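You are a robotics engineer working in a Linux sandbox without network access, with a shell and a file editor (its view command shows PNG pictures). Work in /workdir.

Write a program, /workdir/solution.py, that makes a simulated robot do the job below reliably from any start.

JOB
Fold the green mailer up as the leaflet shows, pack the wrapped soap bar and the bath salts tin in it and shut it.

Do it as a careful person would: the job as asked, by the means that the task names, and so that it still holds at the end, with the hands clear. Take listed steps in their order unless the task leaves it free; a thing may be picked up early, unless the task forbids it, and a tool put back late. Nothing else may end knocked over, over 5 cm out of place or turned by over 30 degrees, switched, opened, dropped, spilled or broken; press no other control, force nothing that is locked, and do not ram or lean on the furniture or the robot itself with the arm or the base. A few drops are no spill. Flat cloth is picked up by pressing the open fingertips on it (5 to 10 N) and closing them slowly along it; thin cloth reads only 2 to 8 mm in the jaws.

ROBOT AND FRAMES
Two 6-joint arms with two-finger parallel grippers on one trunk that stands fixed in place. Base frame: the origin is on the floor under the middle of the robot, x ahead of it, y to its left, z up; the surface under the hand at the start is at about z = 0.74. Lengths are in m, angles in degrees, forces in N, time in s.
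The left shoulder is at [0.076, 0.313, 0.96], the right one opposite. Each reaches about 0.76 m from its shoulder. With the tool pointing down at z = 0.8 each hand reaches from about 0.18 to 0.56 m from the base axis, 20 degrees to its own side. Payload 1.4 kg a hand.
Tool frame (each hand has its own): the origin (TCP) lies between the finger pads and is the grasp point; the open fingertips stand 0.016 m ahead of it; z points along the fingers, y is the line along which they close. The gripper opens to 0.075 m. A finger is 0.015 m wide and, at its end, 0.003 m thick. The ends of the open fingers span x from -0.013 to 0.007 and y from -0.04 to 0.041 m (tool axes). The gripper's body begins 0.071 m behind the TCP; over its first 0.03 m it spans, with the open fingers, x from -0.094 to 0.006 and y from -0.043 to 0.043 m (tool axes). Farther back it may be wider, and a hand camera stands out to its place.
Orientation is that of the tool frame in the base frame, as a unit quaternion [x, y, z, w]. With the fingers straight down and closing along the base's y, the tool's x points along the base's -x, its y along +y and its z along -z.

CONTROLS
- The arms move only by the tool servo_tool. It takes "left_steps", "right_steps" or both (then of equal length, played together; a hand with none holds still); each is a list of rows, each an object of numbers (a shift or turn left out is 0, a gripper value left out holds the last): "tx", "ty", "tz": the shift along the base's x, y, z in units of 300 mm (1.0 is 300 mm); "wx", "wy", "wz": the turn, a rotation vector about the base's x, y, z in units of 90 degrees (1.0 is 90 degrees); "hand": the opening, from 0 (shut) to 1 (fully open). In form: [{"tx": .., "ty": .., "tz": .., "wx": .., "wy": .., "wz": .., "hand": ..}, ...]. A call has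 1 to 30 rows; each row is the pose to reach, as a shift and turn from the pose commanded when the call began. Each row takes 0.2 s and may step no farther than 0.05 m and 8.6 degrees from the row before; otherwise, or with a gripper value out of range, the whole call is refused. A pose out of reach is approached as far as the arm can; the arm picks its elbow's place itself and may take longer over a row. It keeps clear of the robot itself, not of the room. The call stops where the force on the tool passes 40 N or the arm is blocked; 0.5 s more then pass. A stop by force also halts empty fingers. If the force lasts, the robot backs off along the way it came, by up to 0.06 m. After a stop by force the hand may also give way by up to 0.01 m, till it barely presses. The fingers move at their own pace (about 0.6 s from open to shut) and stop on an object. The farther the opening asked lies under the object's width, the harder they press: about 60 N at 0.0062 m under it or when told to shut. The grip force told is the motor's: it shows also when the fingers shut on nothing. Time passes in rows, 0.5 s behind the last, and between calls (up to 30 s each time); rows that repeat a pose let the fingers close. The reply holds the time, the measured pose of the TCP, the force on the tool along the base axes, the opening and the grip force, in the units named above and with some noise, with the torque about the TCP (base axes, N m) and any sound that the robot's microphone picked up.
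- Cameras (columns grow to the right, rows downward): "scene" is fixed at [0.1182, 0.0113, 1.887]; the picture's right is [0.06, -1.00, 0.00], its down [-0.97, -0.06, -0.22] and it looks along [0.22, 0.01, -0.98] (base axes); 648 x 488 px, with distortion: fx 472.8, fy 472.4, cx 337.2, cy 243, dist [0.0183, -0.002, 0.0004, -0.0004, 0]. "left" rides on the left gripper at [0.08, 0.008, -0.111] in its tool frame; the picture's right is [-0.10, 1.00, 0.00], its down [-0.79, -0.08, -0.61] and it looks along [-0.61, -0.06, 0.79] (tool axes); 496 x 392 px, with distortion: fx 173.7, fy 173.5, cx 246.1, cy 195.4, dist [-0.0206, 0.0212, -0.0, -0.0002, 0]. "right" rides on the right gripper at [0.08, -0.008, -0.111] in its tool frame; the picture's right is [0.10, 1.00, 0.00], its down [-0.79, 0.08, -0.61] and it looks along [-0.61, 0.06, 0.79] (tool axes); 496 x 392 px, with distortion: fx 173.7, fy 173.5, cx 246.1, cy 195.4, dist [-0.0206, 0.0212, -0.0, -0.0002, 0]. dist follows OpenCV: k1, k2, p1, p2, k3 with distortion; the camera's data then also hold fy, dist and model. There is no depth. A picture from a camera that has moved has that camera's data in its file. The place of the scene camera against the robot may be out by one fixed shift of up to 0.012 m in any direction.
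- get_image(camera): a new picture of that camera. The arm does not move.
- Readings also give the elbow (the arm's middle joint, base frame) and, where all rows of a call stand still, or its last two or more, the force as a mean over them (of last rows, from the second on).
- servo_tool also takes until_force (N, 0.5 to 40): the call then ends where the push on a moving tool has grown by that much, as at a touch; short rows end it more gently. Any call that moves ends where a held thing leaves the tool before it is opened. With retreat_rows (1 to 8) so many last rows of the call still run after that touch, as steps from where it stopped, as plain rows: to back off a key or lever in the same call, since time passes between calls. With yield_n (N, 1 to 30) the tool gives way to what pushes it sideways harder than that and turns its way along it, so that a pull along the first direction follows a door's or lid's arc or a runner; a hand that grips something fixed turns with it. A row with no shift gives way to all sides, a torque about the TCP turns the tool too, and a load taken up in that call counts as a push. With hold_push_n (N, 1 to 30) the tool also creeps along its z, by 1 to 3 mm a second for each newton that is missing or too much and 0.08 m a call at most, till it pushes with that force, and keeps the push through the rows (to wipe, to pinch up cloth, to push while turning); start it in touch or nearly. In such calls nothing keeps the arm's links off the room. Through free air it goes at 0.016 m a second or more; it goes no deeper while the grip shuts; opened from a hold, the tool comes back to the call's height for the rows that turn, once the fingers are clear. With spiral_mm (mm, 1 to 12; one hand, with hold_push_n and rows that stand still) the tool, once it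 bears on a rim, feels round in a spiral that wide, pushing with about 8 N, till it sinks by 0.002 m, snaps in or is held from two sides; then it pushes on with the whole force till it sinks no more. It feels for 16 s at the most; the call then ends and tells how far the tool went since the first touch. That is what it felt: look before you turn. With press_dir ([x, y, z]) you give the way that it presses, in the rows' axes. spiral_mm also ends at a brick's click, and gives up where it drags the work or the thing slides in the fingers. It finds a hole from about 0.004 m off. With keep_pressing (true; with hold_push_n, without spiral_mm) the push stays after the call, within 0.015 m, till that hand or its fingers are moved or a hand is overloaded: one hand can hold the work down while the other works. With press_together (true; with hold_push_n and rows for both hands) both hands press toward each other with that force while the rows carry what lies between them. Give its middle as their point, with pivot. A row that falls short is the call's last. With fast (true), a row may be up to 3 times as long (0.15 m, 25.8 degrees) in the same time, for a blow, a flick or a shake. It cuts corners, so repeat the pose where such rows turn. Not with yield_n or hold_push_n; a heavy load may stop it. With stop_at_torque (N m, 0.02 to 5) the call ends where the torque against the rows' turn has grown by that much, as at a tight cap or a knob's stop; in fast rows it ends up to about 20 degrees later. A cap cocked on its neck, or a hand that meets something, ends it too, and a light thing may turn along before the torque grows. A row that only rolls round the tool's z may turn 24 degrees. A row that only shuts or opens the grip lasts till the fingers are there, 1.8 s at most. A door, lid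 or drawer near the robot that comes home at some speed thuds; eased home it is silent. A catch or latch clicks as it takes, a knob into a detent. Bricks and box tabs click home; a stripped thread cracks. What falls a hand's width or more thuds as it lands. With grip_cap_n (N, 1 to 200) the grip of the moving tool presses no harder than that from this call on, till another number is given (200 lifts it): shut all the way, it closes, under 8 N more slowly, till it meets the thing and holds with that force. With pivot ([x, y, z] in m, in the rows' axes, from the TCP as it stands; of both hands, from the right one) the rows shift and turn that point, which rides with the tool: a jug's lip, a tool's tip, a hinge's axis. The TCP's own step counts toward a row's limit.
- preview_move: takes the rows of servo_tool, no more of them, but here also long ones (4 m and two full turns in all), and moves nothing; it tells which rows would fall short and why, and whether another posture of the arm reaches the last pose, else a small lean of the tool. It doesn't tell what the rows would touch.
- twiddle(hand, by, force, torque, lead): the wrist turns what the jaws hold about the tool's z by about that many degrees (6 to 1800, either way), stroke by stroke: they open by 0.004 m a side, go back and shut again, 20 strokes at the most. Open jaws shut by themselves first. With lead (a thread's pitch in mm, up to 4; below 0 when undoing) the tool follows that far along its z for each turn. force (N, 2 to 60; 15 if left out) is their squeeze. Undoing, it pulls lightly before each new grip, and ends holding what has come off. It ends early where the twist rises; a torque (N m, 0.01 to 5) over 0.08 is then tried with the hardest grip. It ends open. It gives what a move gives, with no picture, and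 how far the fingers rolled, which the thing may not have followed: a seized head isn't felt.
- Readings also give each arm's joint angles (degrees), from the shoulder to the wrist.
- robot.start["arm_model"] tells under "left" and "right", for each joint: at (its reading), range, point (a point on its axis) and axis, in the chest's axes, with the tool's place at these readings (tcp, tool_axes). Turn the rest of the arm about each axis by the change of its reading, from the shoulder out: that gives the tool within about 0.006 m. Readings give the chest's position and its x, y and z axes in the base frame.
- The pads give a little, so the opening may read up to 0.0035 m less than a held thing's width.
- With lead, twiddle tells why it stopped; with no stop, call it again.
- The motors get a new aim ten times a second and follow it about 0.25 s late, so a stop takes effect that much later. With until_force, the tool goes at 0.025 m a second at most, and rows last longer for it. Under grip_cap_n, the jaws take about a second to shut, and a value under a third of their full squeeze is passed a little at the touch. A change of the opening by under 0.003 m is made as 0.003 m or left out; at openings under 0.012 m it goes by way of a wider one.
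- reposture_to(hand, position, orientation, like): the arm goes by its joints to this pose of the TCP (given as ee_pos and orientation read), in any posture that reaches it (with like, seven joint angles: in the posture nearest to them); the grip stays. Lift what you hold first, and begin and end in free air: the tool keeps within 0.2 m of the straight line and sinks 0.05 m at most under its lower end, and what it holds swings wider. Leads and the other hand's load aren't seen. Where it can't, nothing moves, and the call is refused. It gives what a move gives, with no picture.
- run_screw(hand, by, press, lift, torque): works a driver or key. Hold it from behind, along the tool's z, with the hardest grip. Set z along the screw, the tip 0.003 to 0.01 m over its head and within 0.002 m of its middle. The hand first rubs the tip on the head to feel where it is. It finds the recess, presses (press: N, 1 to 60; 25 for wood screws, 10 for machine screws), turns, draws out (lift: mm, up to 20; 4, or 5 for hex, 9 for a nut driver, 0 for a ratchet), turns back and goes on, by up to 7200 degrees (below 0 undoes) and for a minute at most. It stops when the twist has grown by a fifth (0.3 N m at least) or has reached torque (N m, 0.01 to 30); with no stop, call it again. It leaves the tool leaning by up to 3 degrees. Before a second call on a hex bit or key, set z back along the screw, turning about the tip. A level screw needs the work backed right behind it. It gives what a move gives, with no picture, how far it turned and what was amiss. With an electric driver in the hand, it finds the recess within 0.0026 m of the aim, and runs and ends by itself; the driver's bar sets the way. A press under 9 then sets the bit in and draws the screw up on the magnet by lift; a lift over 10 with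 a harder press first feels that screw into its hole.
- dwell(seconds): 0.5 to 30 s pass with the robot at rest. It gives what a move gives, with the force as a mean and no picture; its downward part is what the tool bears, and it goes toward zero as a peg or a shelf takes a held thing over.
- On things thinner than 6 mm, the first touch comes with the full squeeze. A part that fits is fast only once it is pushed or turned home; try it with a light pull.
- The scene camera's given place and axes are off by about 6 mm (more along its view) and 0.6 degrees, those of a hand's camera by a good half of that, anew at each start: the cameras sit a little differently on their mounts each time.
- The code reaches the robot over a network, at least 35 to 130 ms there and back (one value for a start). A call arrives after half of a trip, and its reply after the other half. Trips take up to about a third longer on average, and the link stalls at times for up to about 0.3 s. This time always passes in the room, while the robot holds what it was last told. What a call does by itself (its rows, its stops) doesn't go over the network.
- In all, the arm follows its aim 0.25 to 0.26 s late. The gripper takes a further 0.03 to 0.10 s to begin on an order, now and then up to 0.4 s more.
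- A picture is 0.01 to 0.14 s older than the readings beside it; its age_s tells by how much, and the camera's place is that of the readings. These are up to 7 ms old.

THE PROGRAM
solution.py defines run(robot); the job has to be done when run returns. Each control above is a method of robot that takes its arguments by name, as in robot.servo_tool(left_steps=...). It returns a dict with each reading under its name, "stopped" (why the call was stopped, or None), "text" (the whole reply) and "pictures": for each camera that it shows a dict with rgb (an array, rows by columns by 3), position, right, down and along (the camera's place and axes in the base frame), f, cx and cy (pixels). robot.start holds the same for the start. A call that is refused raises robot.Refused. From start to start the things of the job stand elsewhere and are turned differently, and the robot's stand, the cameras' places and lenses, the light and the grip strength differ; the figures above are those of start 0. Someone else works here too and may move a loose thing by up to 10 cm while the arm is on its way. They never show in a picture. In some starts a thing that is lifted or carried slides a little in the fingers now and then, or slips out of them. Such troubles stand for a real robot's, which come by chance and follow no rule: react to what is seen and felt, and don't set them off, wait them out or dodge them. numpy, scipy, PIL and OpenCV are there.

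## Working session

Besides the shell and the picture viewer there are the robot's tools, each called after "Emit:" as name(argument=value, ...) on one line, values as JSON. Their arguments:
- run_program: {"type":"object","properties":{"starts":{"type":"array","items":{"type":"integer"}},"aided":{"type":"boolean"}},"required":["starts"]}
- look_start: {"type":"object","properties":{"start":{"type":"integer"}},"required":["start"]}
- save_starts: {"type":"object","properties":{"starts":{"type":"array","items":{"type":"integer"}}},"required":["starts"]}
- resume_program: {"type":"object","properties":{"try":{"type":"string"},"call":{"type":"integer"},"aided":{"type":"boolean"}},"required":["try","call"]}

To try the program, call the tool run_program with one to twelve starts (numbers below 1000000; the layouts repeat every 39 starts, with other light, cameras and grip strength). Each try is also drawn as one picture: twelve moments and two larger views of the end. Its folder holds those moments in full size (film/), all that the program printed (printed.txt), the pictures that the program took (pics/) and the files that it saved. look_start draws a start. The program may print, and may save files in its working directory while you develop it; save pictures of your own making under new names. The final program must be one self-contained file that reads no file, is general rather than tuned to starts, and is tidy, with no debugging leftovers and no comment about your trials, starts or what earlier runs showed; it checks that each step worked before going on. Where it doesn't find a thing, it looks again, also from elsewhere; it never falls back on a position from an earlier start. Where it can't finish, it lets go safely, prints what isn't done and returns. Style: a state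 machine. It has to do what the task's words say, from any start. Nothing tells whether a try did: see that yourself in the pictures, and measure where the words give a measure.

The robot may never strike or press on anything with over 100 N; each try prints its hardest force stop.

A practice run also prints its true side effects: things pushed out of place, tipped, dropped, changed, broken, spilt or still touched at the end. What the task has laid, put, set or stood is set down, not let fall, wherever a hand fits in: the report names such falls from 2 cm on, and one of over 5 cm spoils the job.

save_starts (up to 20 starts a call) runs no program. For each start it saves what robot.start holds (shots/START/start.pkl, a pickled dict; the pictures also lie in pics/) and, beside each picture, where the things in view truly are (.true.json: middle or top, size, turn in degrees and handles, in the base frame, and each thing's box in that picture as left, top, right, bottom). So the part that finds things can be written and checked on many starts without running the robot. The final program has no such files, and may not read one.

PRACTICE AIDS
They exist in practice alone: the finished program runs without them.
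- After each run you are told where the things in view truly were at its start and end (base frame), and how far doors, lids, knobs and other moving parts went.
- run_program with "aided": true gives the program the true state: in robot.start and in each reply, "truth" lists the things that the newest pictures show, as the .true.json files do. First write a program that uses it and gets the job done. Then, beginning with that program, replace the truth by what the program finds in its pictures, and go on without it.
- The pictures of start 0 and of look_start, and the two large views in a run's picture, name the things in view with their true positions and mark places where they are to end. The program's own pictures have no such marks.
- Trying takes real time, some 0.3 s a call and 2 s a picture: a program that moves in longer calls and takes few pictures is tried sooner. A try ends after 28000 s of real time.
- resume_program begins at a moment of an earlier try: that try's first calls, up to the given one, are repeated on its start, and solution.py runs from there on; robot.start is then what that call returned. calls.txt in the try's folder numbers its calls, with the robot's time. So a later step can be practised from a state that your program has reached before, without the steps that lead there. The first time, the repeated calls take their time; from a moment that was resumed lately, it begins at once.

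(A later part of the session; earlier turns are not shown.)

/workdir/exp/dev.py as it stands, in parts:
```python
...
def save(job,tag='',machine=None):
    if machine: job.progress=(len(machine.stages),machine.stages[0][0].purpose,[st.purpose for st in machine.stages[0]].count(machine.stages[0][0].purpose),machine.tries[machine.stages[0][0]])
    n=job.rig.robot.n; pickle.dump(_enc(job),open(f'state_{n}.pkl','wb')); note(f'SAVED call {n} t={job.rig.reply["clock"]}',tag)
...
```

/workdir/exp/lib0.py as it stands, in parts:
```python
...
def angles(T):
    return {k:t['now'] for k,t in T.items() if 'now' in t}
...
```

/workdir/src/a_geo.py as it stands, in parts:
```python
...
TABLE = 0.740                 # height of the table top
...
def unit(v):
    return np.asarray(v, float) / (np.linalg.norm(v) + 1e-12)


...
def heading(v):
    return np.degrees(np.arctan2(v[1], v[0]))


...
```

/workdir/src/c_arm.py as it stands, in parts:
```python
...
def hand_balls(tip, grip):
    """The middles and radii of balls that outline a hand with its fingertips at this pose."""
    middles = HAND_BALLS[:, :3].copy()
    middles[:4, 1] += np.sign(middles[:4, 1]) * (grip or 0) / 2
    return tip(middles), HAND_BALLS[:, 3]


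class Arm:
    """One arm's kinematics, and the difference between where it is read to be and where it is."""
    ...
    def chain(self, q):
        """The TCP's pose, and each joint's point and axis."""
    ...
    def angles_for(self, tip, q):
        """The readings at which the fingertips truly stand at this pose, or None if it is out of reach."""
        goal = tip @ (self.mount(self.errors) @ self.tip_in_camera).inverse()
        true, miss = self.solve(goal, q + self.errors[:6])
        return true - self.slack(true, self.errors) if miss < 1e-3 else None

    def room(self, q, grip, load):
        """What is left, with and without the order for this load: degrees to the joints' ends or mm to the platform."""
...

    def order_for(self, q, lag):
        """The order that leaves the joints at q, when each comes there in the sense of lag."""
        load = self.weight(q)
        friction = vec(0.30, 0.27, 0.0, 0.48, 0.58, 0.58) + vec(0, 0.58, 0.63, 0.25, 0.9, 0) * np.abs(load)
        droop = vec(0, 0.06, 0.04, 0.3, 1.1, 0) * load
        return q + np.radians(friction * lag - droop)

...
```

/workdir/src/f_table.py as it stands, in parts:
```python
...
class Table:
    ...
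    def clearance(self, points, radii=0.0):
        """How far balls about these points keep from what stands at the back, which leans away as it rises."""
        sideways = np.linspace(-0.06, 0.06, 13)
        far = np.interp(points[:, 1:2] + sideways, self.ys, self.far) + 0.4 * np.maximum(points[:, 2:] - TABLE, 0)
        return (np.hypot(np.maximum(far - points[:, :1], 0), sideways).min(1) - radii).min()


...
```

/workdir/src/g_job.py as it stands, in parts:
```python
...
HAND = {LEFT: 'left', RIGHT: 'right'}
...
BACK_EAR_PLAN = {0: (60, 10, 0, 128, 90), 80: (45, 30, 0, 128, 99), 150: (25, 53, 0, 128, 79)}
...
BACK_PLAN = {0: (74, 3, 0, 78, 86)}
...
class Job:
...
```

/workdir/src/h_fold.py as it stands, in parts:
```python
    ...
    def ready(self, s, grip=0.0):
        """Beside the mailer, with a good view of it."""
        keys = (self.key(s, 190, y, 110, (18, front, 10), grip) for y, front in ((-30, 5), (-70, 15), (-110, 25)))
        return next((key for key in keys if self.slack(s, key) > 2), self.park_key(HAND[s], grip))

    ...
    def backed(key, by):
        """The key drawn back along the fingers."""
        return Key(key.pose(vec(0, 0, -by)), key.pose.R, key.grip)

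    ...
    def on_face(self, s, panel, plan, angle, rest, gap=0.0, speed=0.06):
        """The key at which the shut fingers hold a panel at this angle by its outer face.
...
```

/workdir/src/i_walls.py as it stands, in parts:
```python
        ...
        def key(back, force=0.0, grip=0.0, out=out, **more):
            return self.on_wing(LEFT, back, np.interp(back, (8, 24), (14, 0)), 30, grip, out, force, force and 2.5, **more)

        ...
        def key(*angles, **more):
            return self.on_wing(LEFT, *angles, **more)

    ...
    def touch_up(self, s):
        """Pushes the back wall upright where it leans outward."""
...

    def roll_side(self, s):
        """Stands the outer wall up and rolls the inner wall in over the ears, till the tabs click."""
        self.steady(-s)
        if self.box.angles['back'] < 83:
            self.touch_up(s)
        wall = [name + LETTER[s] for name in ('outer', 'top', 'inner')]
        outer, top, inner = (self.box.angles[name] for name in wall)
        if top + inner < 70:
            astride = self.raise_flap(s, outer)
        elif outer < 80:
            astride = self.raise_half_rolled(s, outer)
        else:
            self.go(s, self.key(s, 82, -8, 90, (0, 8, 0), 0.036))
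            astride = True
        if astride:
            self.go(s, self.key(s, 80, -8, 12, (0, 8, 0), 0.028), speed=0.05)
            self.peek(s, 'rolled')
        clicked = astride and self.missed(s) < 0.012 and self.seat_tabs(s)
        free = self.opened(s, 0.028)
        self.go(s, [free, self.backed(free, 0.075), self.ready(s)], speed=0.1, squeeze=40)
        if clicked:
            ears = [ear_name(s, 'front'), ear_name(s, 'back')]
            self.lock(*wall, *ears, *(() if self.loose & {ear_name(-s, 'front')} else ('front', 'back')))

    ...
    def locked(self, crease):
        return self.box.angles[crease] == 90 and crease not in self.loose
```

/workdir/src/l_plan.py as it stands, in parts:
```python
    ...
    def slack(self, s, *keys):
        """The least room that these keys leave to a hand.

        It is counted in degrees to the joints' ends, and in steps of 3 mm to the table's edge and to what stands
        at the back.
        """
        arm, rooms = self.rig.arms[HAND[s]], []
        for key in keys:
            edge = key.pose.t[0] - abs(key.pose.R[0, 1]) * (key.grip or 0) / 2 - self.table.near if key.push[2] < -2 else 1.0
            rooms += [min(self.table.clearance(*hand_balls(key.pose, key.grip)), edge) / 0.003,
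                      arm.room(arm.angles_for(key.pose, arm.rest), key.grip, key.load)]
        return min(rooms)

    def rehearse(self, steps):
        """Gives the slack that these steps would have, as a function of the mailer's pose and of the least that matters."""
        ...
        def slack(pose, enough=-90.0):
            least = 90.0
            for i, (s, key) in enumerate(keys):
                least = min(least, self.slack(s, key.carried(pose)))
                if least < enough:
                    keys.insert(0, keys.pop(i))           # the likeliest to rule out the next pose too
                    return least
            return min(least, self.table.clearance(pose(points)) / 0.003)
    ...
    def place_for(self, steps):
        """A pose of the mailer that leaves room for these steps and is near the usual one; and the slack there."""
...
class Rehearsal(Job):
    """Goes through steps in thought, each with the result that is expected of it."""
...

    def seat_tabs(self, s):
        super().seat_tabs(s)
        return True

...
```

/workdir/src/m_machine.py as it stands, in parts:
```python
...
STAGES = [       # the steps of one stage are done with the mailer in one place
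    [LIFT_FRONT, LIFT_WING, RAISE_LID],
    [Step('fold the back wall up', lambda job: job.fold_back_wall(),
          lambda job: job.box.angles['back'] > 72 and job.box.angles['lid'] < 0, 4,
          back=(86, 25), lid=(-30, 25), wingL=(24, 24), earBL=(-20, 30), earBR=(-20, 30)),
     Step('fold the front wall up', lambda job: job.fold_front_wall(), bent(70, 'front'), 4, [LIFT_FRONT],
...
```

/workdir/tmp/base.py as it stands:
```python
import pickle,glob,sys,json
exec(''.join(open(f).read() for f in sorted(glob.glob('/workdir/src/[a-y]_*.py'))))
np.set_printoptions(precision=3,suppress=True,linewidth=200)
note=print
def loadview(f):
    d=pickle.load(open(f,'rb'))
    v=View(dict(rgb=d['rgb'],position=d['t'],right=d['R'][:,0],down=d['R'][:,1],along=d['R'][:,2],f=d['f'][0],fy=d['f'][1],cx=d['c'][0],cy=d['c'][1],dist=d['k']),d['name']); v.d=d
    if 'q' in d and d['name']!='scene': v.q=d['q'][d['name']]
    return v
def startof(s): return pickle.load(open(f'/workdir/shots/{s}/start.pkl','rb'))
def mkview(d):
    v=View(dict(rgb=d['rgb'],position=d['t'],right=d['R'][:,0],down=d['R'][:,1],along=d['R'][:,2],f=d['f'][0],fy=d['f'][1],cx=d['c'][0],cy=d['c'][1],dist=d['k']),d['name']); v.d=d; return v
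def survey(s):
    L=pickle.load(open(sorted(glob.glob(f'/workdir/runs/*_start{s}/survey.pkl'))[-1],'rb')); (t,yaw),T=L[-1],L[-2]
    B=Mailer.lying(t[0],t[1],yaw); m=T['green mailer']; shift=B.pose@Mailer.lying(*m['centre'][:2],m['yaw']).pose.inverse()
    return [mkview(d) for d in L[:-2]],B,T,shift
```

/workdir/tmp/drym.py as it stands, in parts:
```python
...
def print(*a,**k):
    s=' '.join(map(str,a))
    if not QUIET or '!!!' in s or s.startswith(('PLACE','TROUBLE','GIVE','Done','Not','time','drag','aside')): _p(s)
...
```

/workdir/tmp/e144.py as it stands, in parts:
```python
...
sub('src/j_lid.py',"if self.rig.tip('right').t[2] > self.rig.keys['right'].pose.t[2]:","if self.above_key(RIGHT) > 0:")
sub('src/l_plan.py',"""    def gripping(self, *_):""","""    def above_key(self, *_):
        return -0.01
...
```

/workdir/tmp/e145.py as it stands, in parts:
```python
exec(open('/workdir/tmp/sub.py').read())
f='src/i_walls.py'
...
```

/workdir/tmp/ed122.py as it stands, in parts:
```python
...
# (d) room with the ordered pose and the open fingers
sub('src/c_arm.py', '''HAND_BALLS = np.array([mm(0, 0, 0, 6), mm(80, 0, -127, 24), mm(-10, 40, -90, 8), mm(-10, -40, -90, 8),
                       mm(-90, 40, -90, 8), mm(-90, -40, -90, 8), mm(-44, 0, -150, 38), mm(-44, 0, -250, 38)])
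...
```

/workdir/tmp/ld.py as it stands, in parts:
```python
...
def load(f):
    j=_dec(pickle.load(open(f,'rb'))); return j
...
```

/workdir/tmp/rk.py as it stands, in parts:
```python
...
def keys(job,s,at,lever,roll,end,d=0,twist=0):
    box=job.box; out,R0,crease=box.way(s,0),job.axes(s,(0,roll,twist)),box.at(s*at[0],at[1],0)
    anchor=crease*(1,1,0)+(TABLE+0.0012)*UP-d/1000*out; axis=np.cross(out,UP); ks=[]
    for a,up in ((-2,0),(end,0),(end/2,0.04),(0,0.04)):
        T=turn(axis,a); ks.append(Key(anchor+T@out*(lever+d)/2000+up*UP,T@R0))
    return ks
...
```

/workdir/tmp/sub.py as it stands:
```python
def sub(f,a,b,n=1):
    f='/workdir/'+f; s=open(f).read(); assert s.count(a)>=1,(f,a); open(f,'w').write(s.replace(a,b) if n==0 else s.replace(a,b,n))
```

```bash
cd /workdir && cat tmp/ld.py; cat tmp/dry.py | head -40; ls runs/147_start75/pics | grep -E "^(29|30|31)" | tr '\n' ' '; ls runs/137_start56/pics | grep -E "^(28|29|33|34)" | tr '\n' ' '
```

```text
exec(open('/workdir/tmp/base.py').read())
_src=open('/workdir/exp/dev.py').read()
exec(_src[:_src.index('def save(')].replace("def note(","def _note("))
def load(f):
    j=_dec(pickle.load(open(f,'rb'))); return j
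def hand_cloud(grip=0.0):
    F=FINGERS.copy(); F[:,1]+=np.sign(F[:,1])*grip/2
    up=np.array([mm(x,y*(np.interp(z,(55,87),(24,36))+grip*500),-z) for z in range(58,87,4) for y in (-1,0,1) for x in np.linspace(np.interp(z,(55,87),(-72,-94)),6,12)])
    body=np.array([mm(x,y,-z) for z in (87,102,117) for y in np.linspace(-43,43,9) for x in np.linspace(-94,6,11)])
    sph=np.array([unit(v) for v in itertools.product((-1,0,1),repeat=3) if any(v)])
    balls=np.vstack([b[:3]+sph*b[3] for b in (mm(80,0,-127,24),mm(45,0,-125,15),mm(-44,0,-150,38),mm(-44,0,-200,38),mm(-44,0,-250,38))])
    return np.vstack([F,up,body,balls])
from scipy.spatial import cKDTree
_PTS={}
for n in NAMES:
    lo,hi=OUTLINE[n].min(0),OUTLINE[n].max(0); G=np.array([(x,y,0) for x in np.arange(lo[0],hi[0]+1e-9,0.002) for y in np.arange(lo[1],hi[1]+1e-9,0.002)])
    _PTS[n]=G[panel_at(G)==NAMES.index(n)]
def cloud(box,names): return np.vstack([box.panels[n](_PTS[n]) for n in names])
def dist(A,B): return 1000*cKDTree(B).query(A)[0].min()
"""dry.py exp.py state.pkl : runs main(job) without the robot; prints reach room and clearances per move"""
exec(open('/workdir/tmp/plan.py').read())
src=open('/workdir/exp/dev.py').read()
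exec(src[:src.index('_look=Rig.look')].replace("with open('log.txt','a') as f: builtins.print(*a,file=f)","print(*a)"))
DRY=True
job=_dec(pickle.load(open(sys.argv[2],'rb')))
for n in SIDES: ARMS[n]=job.rig.arms[n]
def nothing(*a,**k): return None
sync=obs=tell=rep=save=nothing; Job.peek=nothing
def arm_points(name,q,opening):
    arm=job.rig.arms[name]; _,P,A=arm.chain(q+arm.errors[:6])
    fore=unit(P[2]-P[3]); n=np.cross(A[3],fore); n*=np.sign(n[2]); el=P[2]+0.06*n-0.06*fore
    C=np.array(_cyl(P[4],P[4]-0.06*A[4],0.031)+_cyl(P[3]-0.036*A[3],P[3]+0.036*A[3],0.031)+_cyl(P[3],P[4],0.028)+_cyl(P[3],el,0.032)+_cyl(el,P[2],0.045)+_cyl(P[2]-0.05*A[2],P[2]+0.05*A[2],0.035)+_cyl(P[2],P[1],0.035))
    return arm.tip_pose(q)(cloud(opening)),C
cmd={n:(job.rig.arms[n].q+job.rig.arms[n].give(job.rig.arms[n].q,job.rig.keys[n].load),job.rig.width(n)) for n in SIDES}
T=[0.0]
def move(self,speed=0.15,settle=1,squeeze=None,**paths):
    paths={n:p if isinstance(p,list) else [p] for n,p in paths.items()}; rows=self.rows(paths,speed)
    N=len(next(iter(rows.values()))); T[0]+=0.2*(N+settle)+0.6; worst={n:{} for n in paths}; rm={n:(99,0) for n in paths}; gap=(99,0)
    for i in range(N):
        for n in paths:
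            arm=self.arms[n]; pose,g,push=rows[n][i]; q_=arm.angles_for(pose,arm.q); r=arm.room(q_,g,push); rm[n]=min(rm[n],(r,i)); arm.q=q_ if r>-8 else arm.q
            if 'VERB' in globals(): print(i,n[0],np.round(np.degrees(q_)),round(r))
            cmd[n]=(arm.q+arm.give(arm.q,push),cmd[n][1] if g is None else g); self.reply[n+'_width']=cmd[n][1]
            if job.box is not None:
                H,C=arm_points(n,arm.q,cmd[n][1]); P=np.vstack([H[cloud(cmd[n][1])[:,2]<-TIPZ],C])
                for k in NAMES[1:]:
                    if job.box.panels[k](OUTLINE[k])[:,2].max()>TABLE+0.004: worst[n][k]=min(worst[n].get(k,(99,0)),(pdist(P,job.box,k).min(),i))
                worst[n]['table']=min(worst[n].get('table',(99,0)),((P[:,2].min()-TABLE)*1000,i))
        if i%2==0 or i==N-1:
            A,B=(np.vstack(arm_points(n,*cmd[n]))[::2] for n in SIDES)
            gap=min(gap,(cKDTree(A).query(B,distance_upper_bound=0.1)[0].min()*1000,i))
            A,B=(np.vstack(arm_points(n,self.arms[n].q,cmd[n][1]))[::2] for n in SIDES)
            gap=min(gap,(cKDTree(A).query(B,distance_upper_bound=0.1)[0].min()*1000+0.01,i))
    for n,p in paths.items():
        self.keys[n]=p[-1]; f=sys._getframe(1)
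        while f.f_code.co_name in('go','<lambda>'): f=f.f_back
        if rm[n][0]<8 or gap[0]<35 or min([v[0] for v in worst[n].values()]+[9])<8: print(f'{f.f_code.co_name}:{f.f_lineno} {n[0]} rows {N} room {rm[n][0]:.0f}@{rm[n][1]}'+(' !!!' if rm[n][0]<3 else ''),f'arm {gap[0]:.0f}@{gap[1]}'+(' !!!' if gap[0]<30 else '') if gap[0]<60 else '',' '.join(f'{k}{v[0]:.0f}@{v[1]}' for k,v in sorted(worst[n].items(),key=lambda kv:kv[1]) if v[0]<8))
TIPZ=0.022
Rig.move=move; Rig.trim=nothing; Rig.wait=nothing;  Rig.look=nothing
297_left.json 297_left.png 298_right.json 298_right.png 299_scene.json 299_scene.png 301_right.json 301_right.png 305_left.json 305_left.png 306_right.json 306_right.png 307_scene.json 307_scene.png 313_left.json 313_left.png 314_right.json 314_right.png 315_scene.json 315_scene.png 317_left.json 317_left.png 318_right.json 318_right.png 280_left.json 280_left.png 288_left.json 288_left.png 289_right.json 289_right.png 290_scene.json 290_scene.png 297_left.json 297_left.png 298_right.json 298_right.png 299_scene.json 299_scene.png 330_left.json 330_left.png 331_right.json 331_right.png 332_scene.json 332_scene.png 334_right.json 334_right.png 344_left.json 344_left.png 345_right.json 345_right.png 346_scene.json 346_scene.png 348_right.json 348_right.png 
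```

```bash
cd /workdir && python3 -c "
from PIL import Image
a=Image.open('runs/147_start75/pics/299_scene.png'); b=Image.open('runs/137_start56/pics/346_scene.png')
m=Image.new('RGB',(a.width*2,a.height)); m.paste(a,(0,0)); m.paste(b,(a.width,0)); m=m.resize((m.width*3//2,m.height*3//2),Image.LANCZOS); m.save('tmp/m.png')"; cat tmp/plan.py | head -50
```

```text
exec(open('/workdir/tmp/base.py').read())
import itertools
from scipy.spatial import cKDTree
START=startof(8)
ARMS={n:Arm(n,START) for n in SIDES}
HAND={-1:'left',1:'right'}
_cl={}
def cloud(opening=0.0):
    k=round(opening*1000)
    if k in _cl: return _cl[k]
    P=[]; g=k/2
    for z in np.r_[0:24:3,24:72:4]:
        x0=np.interp(z,[0,20,40,52,62,72],[-7,-26,-47,-64,-94,-94]); th=np.interp(z,[0,20,40,55,72],[2.5,8,15,24,24])
        for s in (-1,1):
            for x in np.linspace(x0,6,max(3,int((6-x0)/5))): P+=[(x,s*(g+th),-z)]+([(x,s*g,-z)] if k>4 else [])
            for y in np.linspace(0,th,max(2,int(th/5))): P+=[(x0,s*(g+y),-z),(6,s*(g+y),-z)]
    for z in (72,80,88,97):
        w=max(44,g+24) if z<81 else 44
        for x in np.linspace(-94,6,18): P+=[(x,w,-z),(x,-w,-z)]
        for y in np.linspace(-w,w,16): P+=[(-94,y,-z),(6,y,-z)]
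    for x in np.linspace(-94,6,12):
        for y in np.linspace(-44,44,10): P+=[(x,y,-72)]
    for z in range(100,230,8):
        r=30 if z<160 else 40
        for a in range(0,360,20): P.append((-44+r*cos(a),r*sin(a),-z))
    for z in (105,112,120):
        for y in (-20,-10,0,10,20): P.append((-94,y,-z))
    for x in range(-14,70,6): P.append((x,0,-133))
    for d in itertools.product((-1,0,1),repeat=3):
        if any(d): P.append(tuple(vec(82,0,-131)+17*unit(d)))
    _cl[k]=np.array(P)/1000; return _cl[k]
def polydist(P,Q):
    """distance of 2d points to polygon (0 inside)"""
    A=Q[:,:2]; B=np.roll(A,-1,0); d=B-A; w=P[:,None,:]-A[None]
    t=np.clip((w*d).sum(-1)/(d*d).sum(-1),0,1); dist=np.linalg.norm(w-t[...,None]*d,axis=-1).min(1)
    c=((A[:,1]>P[:,None,1])!=(B[:,1]>P[:,None,1]))&(w[...,0]<d[:,0]*w[...,1]/(d[:,1]+1e-15))
    return np.where(c.sum(1)%2==1,0,dist)
_GR={}
for _n in NAMES:
    Q=OUTLINE[_n]; lo=Q[:,:2].min(0)-0.06; hi=Q[:,:2].max(0)+0.06
    X,Y=np.meshgrid(np.arange(lo[0],hi[0],0.001),np.arange(lo[1],hi[1],0.001),indexing='ij')
    _GR[_n]=(lo,polydist(np.c_[X.ravel(),Y.ravel()],Q).reshape(X.shape))
def pdist(P,box,n):
    L=box.panels[n].inverse()(P); lo,G=_GR[n]; ij=np.clip(np.round((L[:,:2]-lo)*1000).astype(int),0,np.array(G.shape)-1)
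    return np.hypot(G[ij[:,0],ij[:,1]],L[:,2])*1000-1
def clear(pose,opening,box,touch=(),others=(),tipzone=-1):
    """dict of clearances in mm; panels in touch are only checked against the hand beyond the tip zone"""
    C=cloud(opening); P=pose(C); far=C[:,2]<-tipzone; out={}
    for n in NAMES:
        if n=='base' or (abs(box.panels[n].R[2,2]-1)<1e-4 and box.panels[n](OUTLINE[n][0])[2]<TABLE+0.002): continue
```

View /workdir/tmp/m.png

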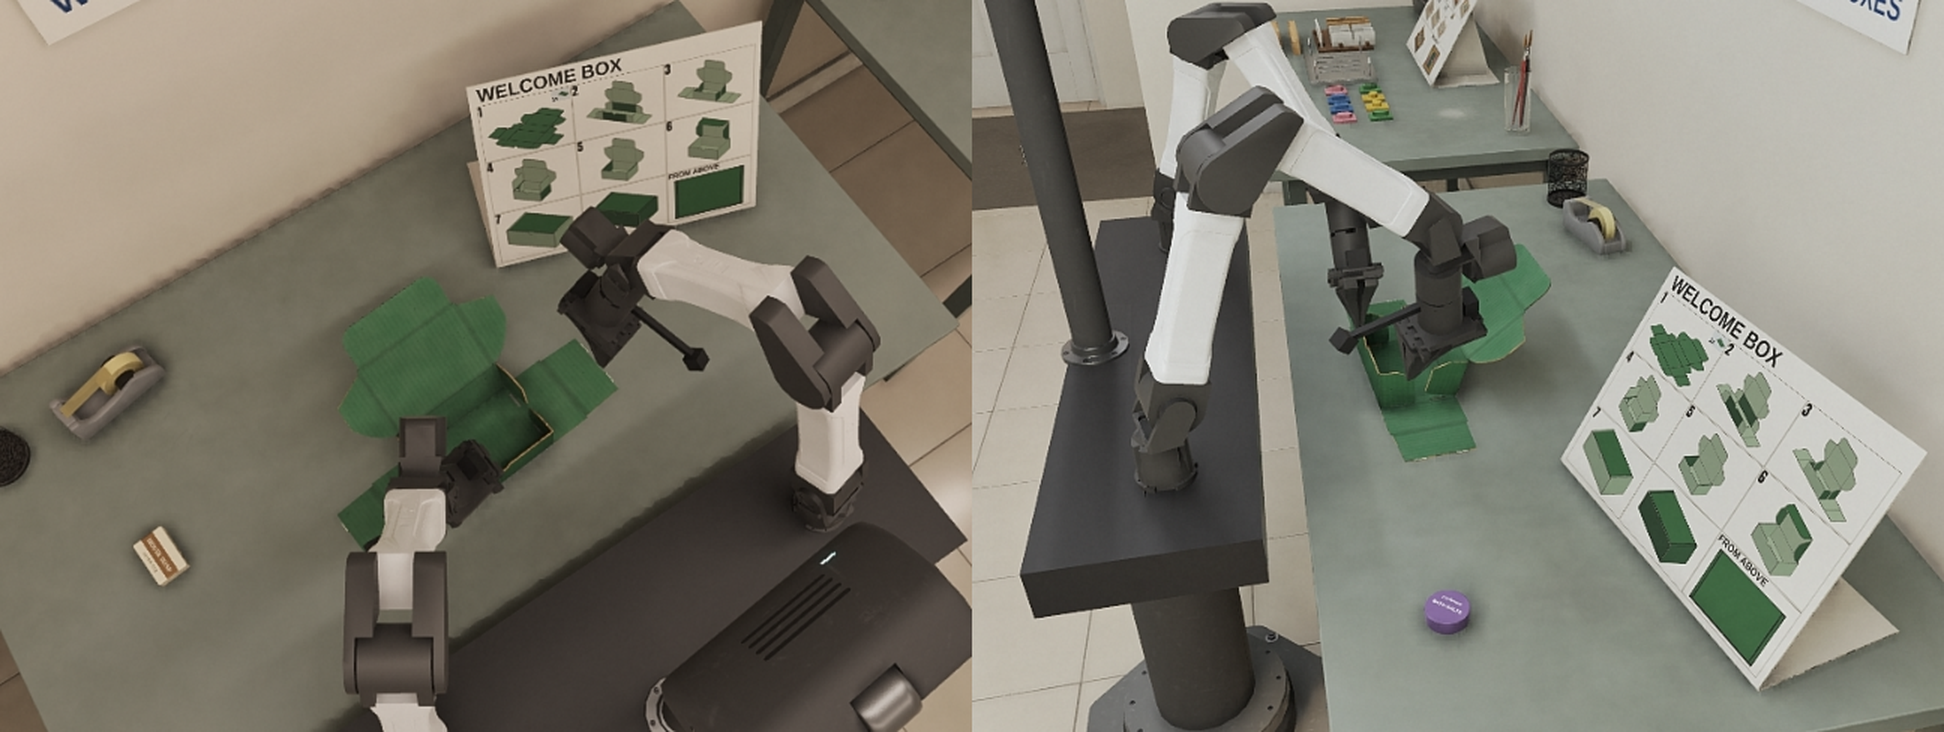

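```bash
cd /workdir && cat tmp/base.py | head -30; cat > tmp/wr.py <<'E'
exec(open('/workdir/tmp/ld.py').read())
def note(*a): pass
for run,st in (('147_start75',287),('137_start56',332),('137_start56',283)):
    job=load(f'runs/{run}/state_{st}.pkl'); T=job.rig.robot.all
    print(run,st,[ (k,v) for k,v in T.items() if 'leaf' in k or 'stand' in k])
    print(' far',[(round(y,2),round(float(np.interp(y,job.table.ys,job.table.far)),3)) for y in np.arange(-0.45,0.0,0.03)])
    s=1; arm=job.rig.arms['right']
    if st!=283:
        rest=job.box.angles['back']
        behind=job.on_face(s,'back',BACK_PLAN,rest-4,rest,gap=7); keys=[job.backed(behind,0.05),behind]
    else:
        rest=job.box.angles['earBR']
        behind=job.on_face(s,'earBR',BACK_EAR_PLAN,rest-6,rest,gap=8); keys=[job.backed(behind,0.045),behind]
    for k in keys:
        q=arm.angles_for(k.pose,arm.rest); _,P,A=arm.chain(q)
        print('  tip',k.pose.t,'slack',round(job.slack(s,k),1),'q',np.round(np.degrees(q)))
        print('  P3',P[3],'P4',P[4],'A4',A[4],'motor end',P[4]-0.06*A[4],'clear',job.table.clearance(np.array([P[4]-0.045*A[4]]),0.04),job.table.clearance(np.array([P[4]+0.045*A[4]]),0.04))
E
OMP_NUM_THREADS=1 python3 tmp/wr.py
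```

```text
import pickle,glob,sys,json
exec(''.join(open(f).read() for f in sorted(glob.glob('/workdir/src/[a-y]_*.py'))))
np.set_printoptions(precision=3,suppress=True,linewidth=200)
note=print
def loadview(f):
    d=pickle.load(open(f,'rb'))
    v=View(dict(rgb=d['rgb'],position=d['t'],right=d['R'][:,0],down=d['R'][:,1],along=d['R'][:,2],f=d['f'][0],fy=d['f'][1],cx=d['c'][0],cy=d['c'][1],dist=d['k']),d['name']); v.d=d
    if 'q' in d and d['name']!='scene': v.q=d['q'][d['name']]
    return v
def startof(s): return pickle.load(open(f'/workdir/shots/{s}/start.pkl','rb'))
def mkview(d):
    v=View(dict(rgb=d['rgb'],position=d['t'],right=d['R'][:,0],down=d['R'][:,1],along=d['R'][:,2],f=d['f'][0],fy=d['f'][1],cx=d['c'][0],cy=d['c'][1],dist=d['k']),d['name']); v.d=d; return v
def survey(s):
    L=pickle.load(open(sorted(glob.glob(f'/workdir/runs/*_start{s}/survey.pkl'))[-1],'rb')); (t,yaw),T=L[-1],L[-2]
    B=Mailer.lying(t[0],t[1],yaw); m=T['green mailer']; shift=B.pose@Mailer.lying(*m['centre'][:2],m['yaw']).pose.inverse()
    return [mkview(d) for d in L[:-2]],B,T,shift
147_start75 287 []
 far [(np.float64(-0.45), 0.575), (np.float64(-0.42), 0.585), (np.float64(-0.39), 0.56), (np.float64(-0.36), 0.56), (np.float64(-0.33), 0.63), (np.float64(-0.3), 0.625), (np.float64(-0.27), 0.625), (np.float64(-0.24), 0.89), (np.float64(-0.21), 0.885), (np.float64(-0.18), 0.89), (np.float64(-0.15), 0.9), (np.float64(-0.12), 0.9), (np.float64(-0.09), 0.9), (np.float64(-0.06), 0.9), (np.float64(-0.03), 0.9), (np.float64(-0.0), 0.9)]
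  tip [ 0.4754 -0.1051  0.777 ] slack 11.2 q [ 3. 70. 69. 42. 15. -8.]
  P3 [ 0.5342 -0.2766  0.9048] P4 [ 0.5727 -0.2748  0.8303] A4 [-0.9987 -0.0495  0.014 ] motor end [ 0.6326 -0.2718  0.8294] clear 0.0032339755533226447 0.093617931550557
  tip [ 0.4724 -0.0571  0.7632] slack 13.4 q [ 9. 68. 78. 15. 15. 13.]
  P3 [ 0.5063 -0.2321  0.8877] P4 [ 0.5673 -0.2228  0.8309] A4 [-0.9331 -0.1424 -0.3301] motor end [ 0.6233 -0.2142  0.8507] clear 0.03458480254268768 0.09682848336279457
137_start56 332 []
 far [(np.float64(-0.45), 0.63), (np.float64(-0.42), 0.615), (np.float64(-0.39), 0.605), (np.float64(-0.36), 0.6), (np.float64(-0.33), 0.59), (np.float64(-0.3), 0.58), (np.float64(-0.27), 0.57), (np.float64(-0.24), 0.565), (np.float64(-0.21), 0.69), (np.float64(-0.18), 0.69), (np.float64(-0.15), 0.9), (np.float64(-0.12), 0.9), (np.float64(-0.09), 0.9), (np.float64(-0.06), 0.9), (np.float64(-0.03), 0.9), (np.float64(-0.0), 0.9)]
  tip [ 0.4728 -0.0699  0.7772] slack 10.3 q [ 5. 70. 70. 38. 14.  0.]
  P3 [ 0.5308 -0.2617  0.9037] P4 [ 0.5733 -0.2582  0.8315] A4 [-0.9958 -0.0809 -0.044 ] motor end [ 0.6331 -0.2534  0.8341] clear -0.04 0.03295141803507714
  tip [ 0.4678 -0.0221  0.7634] slack 9.5 q [10. 69. 77. 13. 15. 20.]
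  P3 [ 0.5054 -0.2184  0.8841] P4 [ 0.5679 -0.207   0.8294] A4 [-0.9171 -0.1678 -0.3616] motor end [ 0.623  -0.1969  0.8511] clear -0.010000000000000002 0.03047609644843196
137_start56 283 []
 far [(np.float64(-0.45), 0.63), (np.float64(-0.42), 0.615), (np.float64(-0.39), 0.605), (np.float64(-0.36), 0.6), (np.float64(-0.33), 0.59), (np.float64(-0.3), 0.58), (np.float64(-0.27), 0.57), (np.float64(-0.24), 0.565), (np.float64(-0.21), 0.69), (np.float64(-0.18), 0.69), (np.float64(-0.15), 0.9), (np.float64(-0.12), 0.9), (np.float64(-0.09), 0.9), (np.float64(-0.06), 0.9), (np.float64(-0.03), 0.9), (np.float64(-0.0), 0.9)]
  tip [ 0.498  -0.0716  0.794 ] slack 14.8 q [ 6. 61. 72. 35. 28.  3.]
  P3 [ 0.5283 -0.2498  0.9638] P4 [ 0.5819 -0.2441  0.8995] A4 [-0.9731 -0.1041 -0.2053] motor end [ 0.6403 -0.2379  0.9118] clear -0.03320224382991018 0.0469885496294861
  tip [ 0.4975 -0.0325  0.7718] slack 16.3 q [11. 64. 73. 24. 30. 11.]
  P3 [ 0.5214 -0.2136  0.9389] P4 [ 0.5818 -0.2024  0.8818] A4 [-0.9294 -0.1738 -0.3254] motor end [ 0.6375 -0.1919  0.9013] clear 0.00019880761511145012 0.038517405086875976
```

```bash
cd /workdir && cat > tmp/e148.py <<'E'
exec(open('/workdir/tmp/sub.py').read())
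sub('src/c_arm.py','''    def order_for(self, q, lag):''','''    def wrist_ball(self, q):
        """The middle and radius of a ball about the motor that stands out from the wrist."""
        _, points, axes = self.chain(q)
        return points[4:5] - 0.045 * axes[4], 0.04

    def order_for(self, q, lag):''')
sub('src/l_plan.py','''            rooms += [min(self.table.clearance(*hand_balls(key.pose, key.grip)), edge) / 0.003,
                      arm.room(arm.angles_for(key.pose, arm.rest), key.grip, key.load)]
''','''            q = arm.angles_for(key.pose, arm.rest)
            balls = [hand_balls(key.pose, key.grip)] + ([] if q is None else [arm.wrist_ball(q)])
            rooms += [min(edge, *(self.table.clearance(*ball) for ball in balls)) / 0.003, arm.room(q, key.grip, key.load)]
''')
sub('src/l_plan.py','''    def seat_tabs(self, s):
        super''','''    def roll_side(self, s):
        if not self.locked('back'):
            self.touch_up(s)
        super().roll_side(s)

    def seat_tabs(self, s):
        super''')
E
python3 tmp/e148.py; cat > tmp/wr2.py <<'E'
import sys,re,time
exec(open('/workdir/tmp/ld.py').read())
def note(*a): pass
_wb=Arm.wrist_ball; _rs=Rehearsal.roll_side
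def mode(new):
    Arm.wrist_ball=_wb if new else (lambda self,q:(np.array([[0,0,1.0]]),0.0))
    Rehearsal.roll_side=_rs if new else Job.roll_side
for run in sys.argv[1:]:
    sts=sorted(glob.glob(run+'/state_*.pkl'),key=lambda f:int(re.findall(r'(\d+)\.pkl',f)[0])); seen=set(); out=[]
    for f in sts:
        job=load(f)
        if not hasattr(job,'progress') or job.progress[0] in seen: continue
        job.__dict__.setdefault('loose',set()); job.rig.__dict__.setdefault('astray',set())
        seen.add(job.progress[0]); stage=STAGES[len(STAGES)-job.progress[0]]
        I=[i for i,st in enumerate(stage) if st.purpose==job.progress[1]]; stage=stage[I[0]:] if I else stage
        mode(False); a=job.rehearse(stage)(job.box.pose); mode(True); b=job.rehearse(stage)(job.box.pose)
        s=f'S{5-job.progress[0]} {a:.0f}/{b:.0f}'
        if b<min(a,7)-1:
            t=time.time(); g,r=job.place_for(stage)
            s+=f' at {job.box.pose.t[:2]} {heading(job.box.pose.R[:,0]):.0f} -> '+(f'{g.t[:2]} {heading(g.R[:,0]):.0f} room {r:.0f}' if g else 'none')+f' {time.time()-t:.0f}s'
        out.append(s)
    print(run[5:],' | '.join(out),flush=True)
E
R=$(ls -d runs/134_* runs/135_* runs/137_* runs/140_* runs/147_*); A=$(echo "$R" | awk 'NR%2'); B=$(echo "$R" | awk 'NR%2==0'); (OMP_NUM_THREADS=1 python3 tmp/wr2.py $A > tmp/a.txt 2>&1 &  OMP_NUM_THREADS=1 python3 tmp/wr2.py $B > tmp/b.txt 2>&1; wait); cat tmp/a.txt tmp/b.txt
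```

```text
134_start1 S1 -90/-90
134_start4 S1 9/9 | S2 10/9 | S3 7/3 at [0.3572 0.0004] -82 -> [ 0.368 -0.025] -86 room 7 3s | S4 10/10
134_start6 S1 7/7 | S2 13/-7 at [0.3757 0.0042] -86 -> [0.38  0.025] -94 room 13 2s | S3 9/9 | S4 11/11
135_start1 S1 -90/-90 | S2 10/10 | S3 10/10
135_start13 S1 -90/-90 | S2 14/14 | S3 -10/-10
135_start5 S1 6/6 | S2 -6/-13 at [0.3776 0.0069] -85 -> none 7s
135_start8 S1 10/10 | S2 13/13 | S3 9/9 | S4 11/11
137_start39 S1 11/11 | S2 12/4 at [0.3783 0.0105] -85 -> [0.38 0.  ] -90 room 12 1s | S3 8/8 | S4 10/10
137_start44 S1 8/8 | S2 -3/-13 at [0.3768 0.0069] -85 -> none 7s | S3 10/6 at [0.3705 0.0011] -90 -> [0.356 0.   ] -90 room 10 1s | S4 11/11
137_start51 S1 11/11 | S2 14/11 | S3 7/7 | S4 9/9
137_start54 S1 10/10 | S2 13/3 at [0.3757 0.0076] -89 -> [ 0.368 -0.05 ] -94 room 10 4s | S3 9/9 | S4 9/9
137_start56 S1 11/11 | S2 7/0 at [0.3675 0.0092] -89 -> [ 0.368 -0.025] -94 room 6 8s | S3 8/8 | S4 11/11
140_start64 S1 -90/-90 | S2 14/12 | S3 10/10 | S4 10/10
147_start65 S1 7/7 | S2 11/11 | S3 11/11 | S4 11/11
147_start70 S1 -90/-90 | S2 11/11 | S3 10/10 | S4 10/10
147_start72 S1 10/10 | S2 12/6 at [0.3773 0.0127] -85 -> [0.38 0.  ] -90 room 13 1s | S3 10/10 | S4 12/12
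147_start74 S1 10/10 | S2 14/11 | S3 9/9 | S4 12/12
147_start76 S1 11/11 | S2 -3/-13 at [0.3645 0.0323] -82 -> none 6s | S3 10/-12 at [ 0.3551 -0.0005] -86 -> [0.332 0.   ] -94 room 10 1s | S4 12/12
134_start3 S1 8/8 | S2 18/4 at [0.3818 0.0089] -88 -> [0.38 0.  ] -94 room 16 2s | S3 11/11 | S4 10/10
134_start5 S1 5/5 | S2 5/-11 at [0.3741 0.0818] -92 -> [ 0.368 -0.075] -102 room 3 8s | S3 11/11 | S4 12/12
134_start7 S1 9/9 | S2 7/7 | S3 9/4 at [0.3774 0.0004] -91 -> [0.356 0.   ] -90 room 9 1s | S4 12/12
135_start10 S1 -90/-90 | S2 14/11 | S3 8/8
135_start26 S1 9/9 | S2 11/11 | S3 11/11 | S4 11/11
135_start7 S1 10/10 | S2 -2/-13 at [0.3779 0.0093] -85 -> none 7s | S3 10/-6 at [0.3787 0.0004] -86 -> [0.356 0.   ] -90 room 9 1s | S4 8/8
135_start9 S1 9/9 | S2 11/11 | S3 8/8
137_start41 S1 -90/-90 | S2 15/11
137_start50 S1 10/10 | S2 13/8 | S3 9/9 | S4 12/12
137_start53 S1 9/9 | S2 6/-4 at [0.3784 0.0338] -85 -> [0.368 0.025] -90 room 9 3s | S3 11/11 | S4 10/10
137_start55 S1 12/12 | S2 14/11 | S3 9/9 | S4 7/7
137_start57 S1 10/10 | S2 15/14 | S3 9/9 | S4 11/11
140_start66 S1 -90/-90 | S2 10/10 | S3 -14/-14 | S4 11/11
147_start69 S1 10/10 | S2 12/2 at [0.3787 0.0095] -85 -> [0.38 0.  ] -90 room 11 1s | S3 12/12 | S4 10/10
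147_start71 S1 11/11 | S2 11/11 | S3 9/9 | S4 10/10
147_start73 S1 -90/-90 | S2 14/14 | S3 9/9 | S4 10/10
147_start75 S1 11/11 | S2 13/7 | S3 9/9 | S4 11/11
147_start77 S1 9/9 | S2 13/3 at [0.3773 0.0089] -85 -> [0.38 0.  ] -90 room 8 3s | S3 12/12 | S4 12/12
```

```bash
cd /workdir && cat > tmp/wr3.py <<'E'
import sys,re,time
exec(open('/workdir/tmp/ld.py').read())
def note(*a): pass
Rehearsal.roll_side=Job.roll_side
for run in sys.argv[1:]:
    sts=sorted(glob.glob(run+'/state_*.pkl'),key=lambda f:int(re.findall(r'(\d+)\.pkl',f)[0])); out=[]
    for f in sts[:-1]:
        job=load(f)
        if not hasattr(job,'progress'): continue
        job.__dict__.setdefault('loose',set()); job.rig.__dict__.setdefault('astray',set())
        stage=STAGES[len(STAGES)-job.progress[0]]
        I=[i for i,st in enumerate(stage) if st.purpose==job.progress[1]]
        if not I: continue
        st=stage[I[-job.progress[2]]]; actor=Rehearsal(job); st.act(actor); w=(9,None,None)
        for s in HAND:
            arm=job.rig.arms[HAND[s]]
            for k in actor.rig.noted[HAND[s]]:
                q=arm.angles_for(k.pose,arm.rest)
                if q is not None:
                    b=arm.wrist_ball(q); c=job.table.clearance(*b)
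                    if c<w[0]: w=(c,s,b[0][0])
        if w[0]<0.012: out.append(f'{st.purpose}: {w[0]*1000:.0f} {w[2]} far {np.interp(w[2][1],job.table.ys,job.table.far):.3f}')
    print(run[5:],'\n      '.join(['']+out),flush=True)
E
R=$(ls -d runs/134_* runs/135_* runs/137_* runs/140_* runs/147_*); A=$(echo "$R" | awk 'NR%2'); B=$(echo "$R" | awk 'NR%2==0'); (OMP_NUM_THREADS=1 python3 tmp/wr3.py $A > tmp/a.txt 2>&1 &  OMP_NUM_THREADS=1 python3 tmp/wr3.py $B > tmp/b.txt 2>&1; wait); cat tmp/a.txt tmp/b.txt | grep -B1 "^   " | grep -v "^--"; grep PLACE runs/147_start76/log.txt runs/137_start44/log.txt runs/135_start7/log.txt runs/134_start5/log.txt| cut -c1-150
```

```text
134_start4 
      roll the right wall in: 10 [ 0.5608 -0.2996  0.8543] far 0.565
      fold the right wing: -14 [ 0.604  -0.3301  0.8902] far 0.570
134_start6 
      fold the right ears in: -9 [ 0.6181 -0.2715  0.9075] far 0.639
      roll the right wall in: -30 [ 0.6049 -0.2879  0.8283] far 0.580
135_start5 
      fold the right ears in: -30 [ 0.5639 -0.2041  0.9253] far 0.500
      roll the right wall in: -2 [ 0.5229 -0.2122  0.8911] far 0.500
137_start39 
      roll the right wall in: -1 [ 0.6103 -0.2763  0.8221] far 0.619
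137_start44 
      fold the right ears in: -14 [ 0.5594 -0.1852  0.9224] far 0.887
      roll the right wall in: -5 [ 0.5334 -0.2457  0.8857] far 0.511
137_start54 
      fold the right ears in: 4 [ 0.6048 -0.2221  0.9005] far 0.585
      fold the right ears in: 5 [ 0.6057 -0.2169  0.9032] far 0.585
      roll the right wall in: -12 [ 0.598  -0.2871  0.8311] far 0.590
137_start56 
      fold the right ears in: -33 [ 0.6257 -0.2394  0.9087] far 0.565
      roll the right wall in: -40 [ 0.6182 -0.2546  0.8335] far 0.565
147_start72 
      roll the right wall in: 2 [ 0.6191 -0.2541  0.8292] far 0.625
147_start76 
      bend the right wing: -18 [ 0.5701 -0.3087  0.9853] far 0.495
      fold the right wing: -40 [ 0.5663 -0.3309  0.9212] far 0.490
134_start3 
      roll the right wall in: -2 [ 0.6054 -0.2877  0.8352] far 0.605
134_start5 
      fold the right ears in: -40 [ 0.573  -0.1705  0.92  ] far 0.500
      roll the right wall in: 0 [ 0.5198 -0.2134  0.8902] far 0.500
134_start7 
      roll the right wall in: 11 [ 0.535  -0.2971  0.8696] far 0.535
      fold the right wing: -9 [ 0.5651 -0.3532  0.9262] far 0.522
135_start7 
      fold the right ears in: -29 [ 0.6183 -0.1994  0.9121] far 0.560
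      roll the right wall in: -6 [ 0.5399 -0.3077  0.8462] far 0.532
137_start50 
      roll the right wall in: 7 [ 0.6206 -0.269   0.8309] far 0.634
137_start53 
      fold the right ears in: -12 [ 0.6321 -0.2181  0.9029] far 0.595
      roll the right wall in: -36 [ 0.6216 -0.2438  0.8173] far 0.595
140_start66 
      roll the right wall in: 10 [ 0.6175 -0.2568  0.8341] far 0.630
147_start69 
      roll the right wall in: 1 [ 0.6072 -0.276   0.8221] far 0.615
147_start75 
      roll the right wall in: 3 [ 0.6176 -0.2725  0.8296] far 0.625
      roll the right wall in: 2 [ 0.6188 -0.2746  0.8284] far 0.625
147_start77 
      roll the right wall in: 6 [ 0.6033 -0.2957  0.8245] far 0.615
runs/147_start76/log.txt:PLACE [0.368 0.15  0.741] -78 2 2 room 11 here -26 gap 0.057
runs/147_start76/log.txt:PLACE [0.368 0.025 0.741] -82 0 9 room 10 here 2 gap 0.124
runs/147_start76/log.txt:PLACE [0.368 0.075 0.741] -98 2 5 room 8 here -3 gap 0.061
runs/147_start76/log.txt:PLACE [0.356 0.    0.741] -86 4 4 room 10 here -90 gap 0.08
runs/147_start76/log.txt:PLACE [0.416 0.025 0.741] -86 3 3 room 12 here -5 gap 0.063
runs/137_start44/log.txt:PLACE [0.356 0.125 0.741] -74 2 2 room 10 here -90 gap 0.136
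runs/137_start44/log.txt:PLACE [0.38  0.    0.741] -86 0 9 room 20 here 7 gap 0.128
runs/137_start44/log.txt:PLACE [0.368 0.075 0.741] -94 5 5 room 9 here -7 gap 0.075
runs/137_start44/log.txt:PLACE [0.368 0.    0.741] -90 4 4 room 11 here -90 gap 0.066
runs/137_start44/log.txt:PLACE [0.416 0.025 0.741] -86 3 3 room 11 here -1 gap 0.047
runs/135_start7/log.txt:PLACE [0.368 0.15  0.741] -74 2 2 room 11 here -90 gap 0.212
runs/135_start7/log.txt:PLACE [0.38  0.    0.741] -86 0 9 room 17 here 4 gap 0.148
runs/135_start7/log.txt:PLACE [0.368 0.05  0.741] -82 5 5 room 11 here -3 gap 0.046
runs/135_start7/log.txt:PLACE [0.356 0.    0.741] -94 2 2 room 12 here 1 gap 0.059
runs/135_start7/log.txt:PLACE [0.38  0.    0.741] -86 2 4 room 10 here -90 gap 0.046
runs/135_start7/log.txt:PLACE [0.368 0.    0.741] -106 1 1 room 9 here -90 gap 0.06
runs/135_start7/log.txt:PLACE [0.404 0.025 0.741] -86 3 3 room 10 here -90 gap 0.077
runs/134_start5/log.txt:PLACE [0.356 0.125 0.741] -82 2 2 room 10 here -90 gap 0.113
runs/134_start5/log.txt:PLACE [0.38  0.    0.741] -86 0 0 room 17 here -1 gap 0.12
runs/134_start5/log.txt:PLACE [0.38  0.1   0.741] -94 4 8 room 8 here -5 gap 0.097
runs/134_start5/log.txt:PLACE [0.356 0.1   0.741] -94 2 2 room 11 here 1 gap 0.03
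runs/134_start5/log.txt:PLACE [0.332 0.    0.741] -90 2 2 room 10 here -90 gap 0.093
runs/134_start5/log.txt:PLACE [0.404 0.05  0.741] -90 0 0 room 10 here -3 gap 0.088
runs/134_start5/log.txt:PLACE [0.416 0.025 0.741] -86 3 3 room 12 here 6 gap 0.03
runs/134_start5/log.txt:PLACE [0.416 0.025 0.741] -86 1 1 room 12 here -90 gap 0.06
```

```bash
cd /workdir && cat > tmp/wr4.py <<'E'
exec(open('/workdir/tmp/ld.py').read())
def note(*a): pass
import json
def view(run,n):
    d=json.load(open(f'runs/{run}/pics/{n}.json')); return d
for run,st,pic,px in (('147_start75',287,'299_scene',[(498,266),(755,211),(466,86),(761,22)]),('137_start56',332,'346_scene',[(1562-972,459),(1760-972,689),(1675-972,267),(1925-972,453)])):
    job=load(f'runs/{run}/state_{st}.pkl'); d=view(run,pic)
    P=job.rig.scene_pose; f=d['f']
    K=np.array([[d['f'],0,d['cx']],[0,d.get('fy',d['f']),d['cy']],[0,0,1]]); u=cv2.undistortPoints(np.array(px,float)[:,None]/1.5,K,np.array(d.get('dist',[0]*5)))[:,0]
    rays=np.c_[u,np.ones(4)]@P.R.T
    a,b=[P.t+r*(TABLE-P.t[2])/r[2] for r in rays[:2]]; print(run,'foot',a,b,np.linalg.norm(a-b))
    e=unit(b-a)
    top=[]
    for c,r in ((a,rays[2]),(b,rays[3])):
        t=(c-P.t)@e/(r@e); top.append(P.t+t*r); print('  top',top[-1],'up',top[-1]-c)
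    n=unit(np.cross(e,top[0]-a)); n*=-np.sign(n[0]); print('  normal',n)
    s=1; arm=job.rig.arms['right']; rest=job.box.angles['back']
    behind=job.on_face(s,'back',BACK_PLAN,rest-4,rest,gap=7); start=job.backed(behind,0.05); job.rig.keys['right']=job.ready(s)
    rows=job.rig.rows({'right':[start,behind]},0.15)['right']; q=arm.rest
    for i,(pose,g,l) in enumerate(rows):
        q=arm.angles_for(pose,q); c=arm.wrist_ball(q)[0][0]
        print(i+1,np.round(np.degrees(q)),c,'plane',round((c-a)@n*1000),'along',round((c-a)@e*1000),'model',round(1000*job.table.clearance(c[None],0.04)))
E
OMP_NUM_THREADS=1 python3 tmp/wr4.py
```

```text
147_start75 foot [ 0.6157 -0.1697  0.74  ] [ 0.4703 -0.5572  0.74  ] 0.41388408079135836
  top [ 0.7848 -0.2331  0.9548] up [ 0.1691 -0.0635  0.2148]
  top [ 0.6158 -0.6118  0.9989] up [ 0.1455 -0.0546  0.2589]
  normal [-0.7165  0.2689  0.6436]
1 [ 10.  24. 106.  41.  65.  -5.] [ 0.502  -0.2202  1.0292] plane 254 along 87 model 204
2 [  8.  29. 103.  40.  59.  -6.] [ 0.5185 -0.2332  1.0104] plane 227 along 94 model 178
3 [  7.  34. 100.  39.  52.  -7.] [ 0.5343 -0.2448  0.9894] plane 199 along 99 model 153
4 [ 5. 39. 96. 39. 46. -7.] [ 0.5497 -0.2547  0.9662] plane 170 along 103 model 127
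5 [ 4. 45. 92. 39. 40. -8.] [ 0.5644 -0.2627  0.9412] plane 141 along 105 model 101
6 [ 3. 51. 88. 39. 33. -8.] [ 0.5786 -0.2686  0.9146] plane 112 along 106 model 77
7 [ 3. 57. 82. 40. 27. -8.] [ 0.5922 -0.2723  0.8869] plane 84 along 104 model 52
8 [ 3. 63. 76. 41. 21. -8.] [ 0.6052 -0.2736  0.8583] plane 56 along 101 model 27
9 [ 3. 70. 69. 42. 15. -8.] [ 0.6176 -0.2725  0.8296] plane 29 along 96 model 3
10 [ 4. 69. 71. 36. 15. -4.] [ 0.6169 -0.2612  0.8331] plane 35 along 85 model 6
11 [ 5. 69. 73. 31. 15.  1.] [ 0.6156 -0.2498  0.8366] plane 41 along 75 model 12
12 [ 6. 69. 75. 25. 15.  5.] [ 0.6139 -0.2386  0.8399] plane 47 along 65 model 19
13 [ 8. 68. 77. 20. 15.  9.] [ 0.6118 -0.2274  0.843 ] plane 54 along 55 model 27
14 [ 9. 68. 78. 15. 15. 13.] [ 0.6093 -0.2164  0.8457] plane 60 along 46 model 35
137_start56 foot [ 0.5626 -0.2086  0.74  ] [ 0.6678 -0.614   0.74  ] 0.41873905573801024
  top [ 0.7057 -0.1715  0.9992] up [0.1431 0.0371 0.2592]
  top [ 0.8047 -0.5784  1.002 ] up [0.1369 0.0355 0.262 ]
  normal [-0.8408 -0.2181  0.4954]
1 [ 13.  26. 104.  45.  65.  -2.] [ 0.5035 -0.2015  1.0225] plane 188 along -22 model 137
2 [ 11.  30. 101.  44.  58.  -3.] [ 0.5198 -0.2146  1.0044] plane 168 along -5 model 112
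3 [ 9. 35. 98. 42. 52. -3.] [ 0.5355 -0.2262  0.984 ] plane 148 along 10 model 87
4 [ 7. 40. 95. 42. 45. -4.] [ 0.5507 -0.2361  0.9617] plane 126 along 24 model 63
5 [ 6. 46. 91. 41. 39. -4.] [ 0.5653 -0.2442  0.9376] plane 103 along 35 model 39
6 [ 5. 51. 86. 41. 33. -4.] [ 0.5793 -0.2502  0.9121] plane 80 along 44 model 15
7 [ 5. 57. 81. 40. 26. -3.] [ 0.5928 -0.254   0.8857] plane 57 along 52 model -10
8 [ 5. 63. 76. 40. 20. -2.] [ 0.6058 -0.2555  0.8591] plane 33 along 56 model -33
9 [ 5. 70. 70. 38. 14.  0.] [ 0.6182 -0.2546  0.8335] plane 10 along 58 model -40
10 [ 6. 69. 72. 32. 14.  4.] [ 0.6171 -0.2434  0.8364] plane 10 along 47 model -40
11 [ 7. 69. 73. 27. 14.  8.] [ 0.6156 -0.2323  0.8391] plane 10 along 36 model -40
12 [ 8. 69. 75. 22. 15. 12.] [ 0.6137 -0.2212  0.8416] plane 10 along 25 model -30
13 [ 9. 69. 76. 17. 15. 16.] [ 0.6116 -0.2103  0.8438] plane 11 along 14 model -20
14 [10. 69. 77. 13. 15. 20.] [ 0.6092 -0.1995  0.8456] plane 11 along 3 model -10
```

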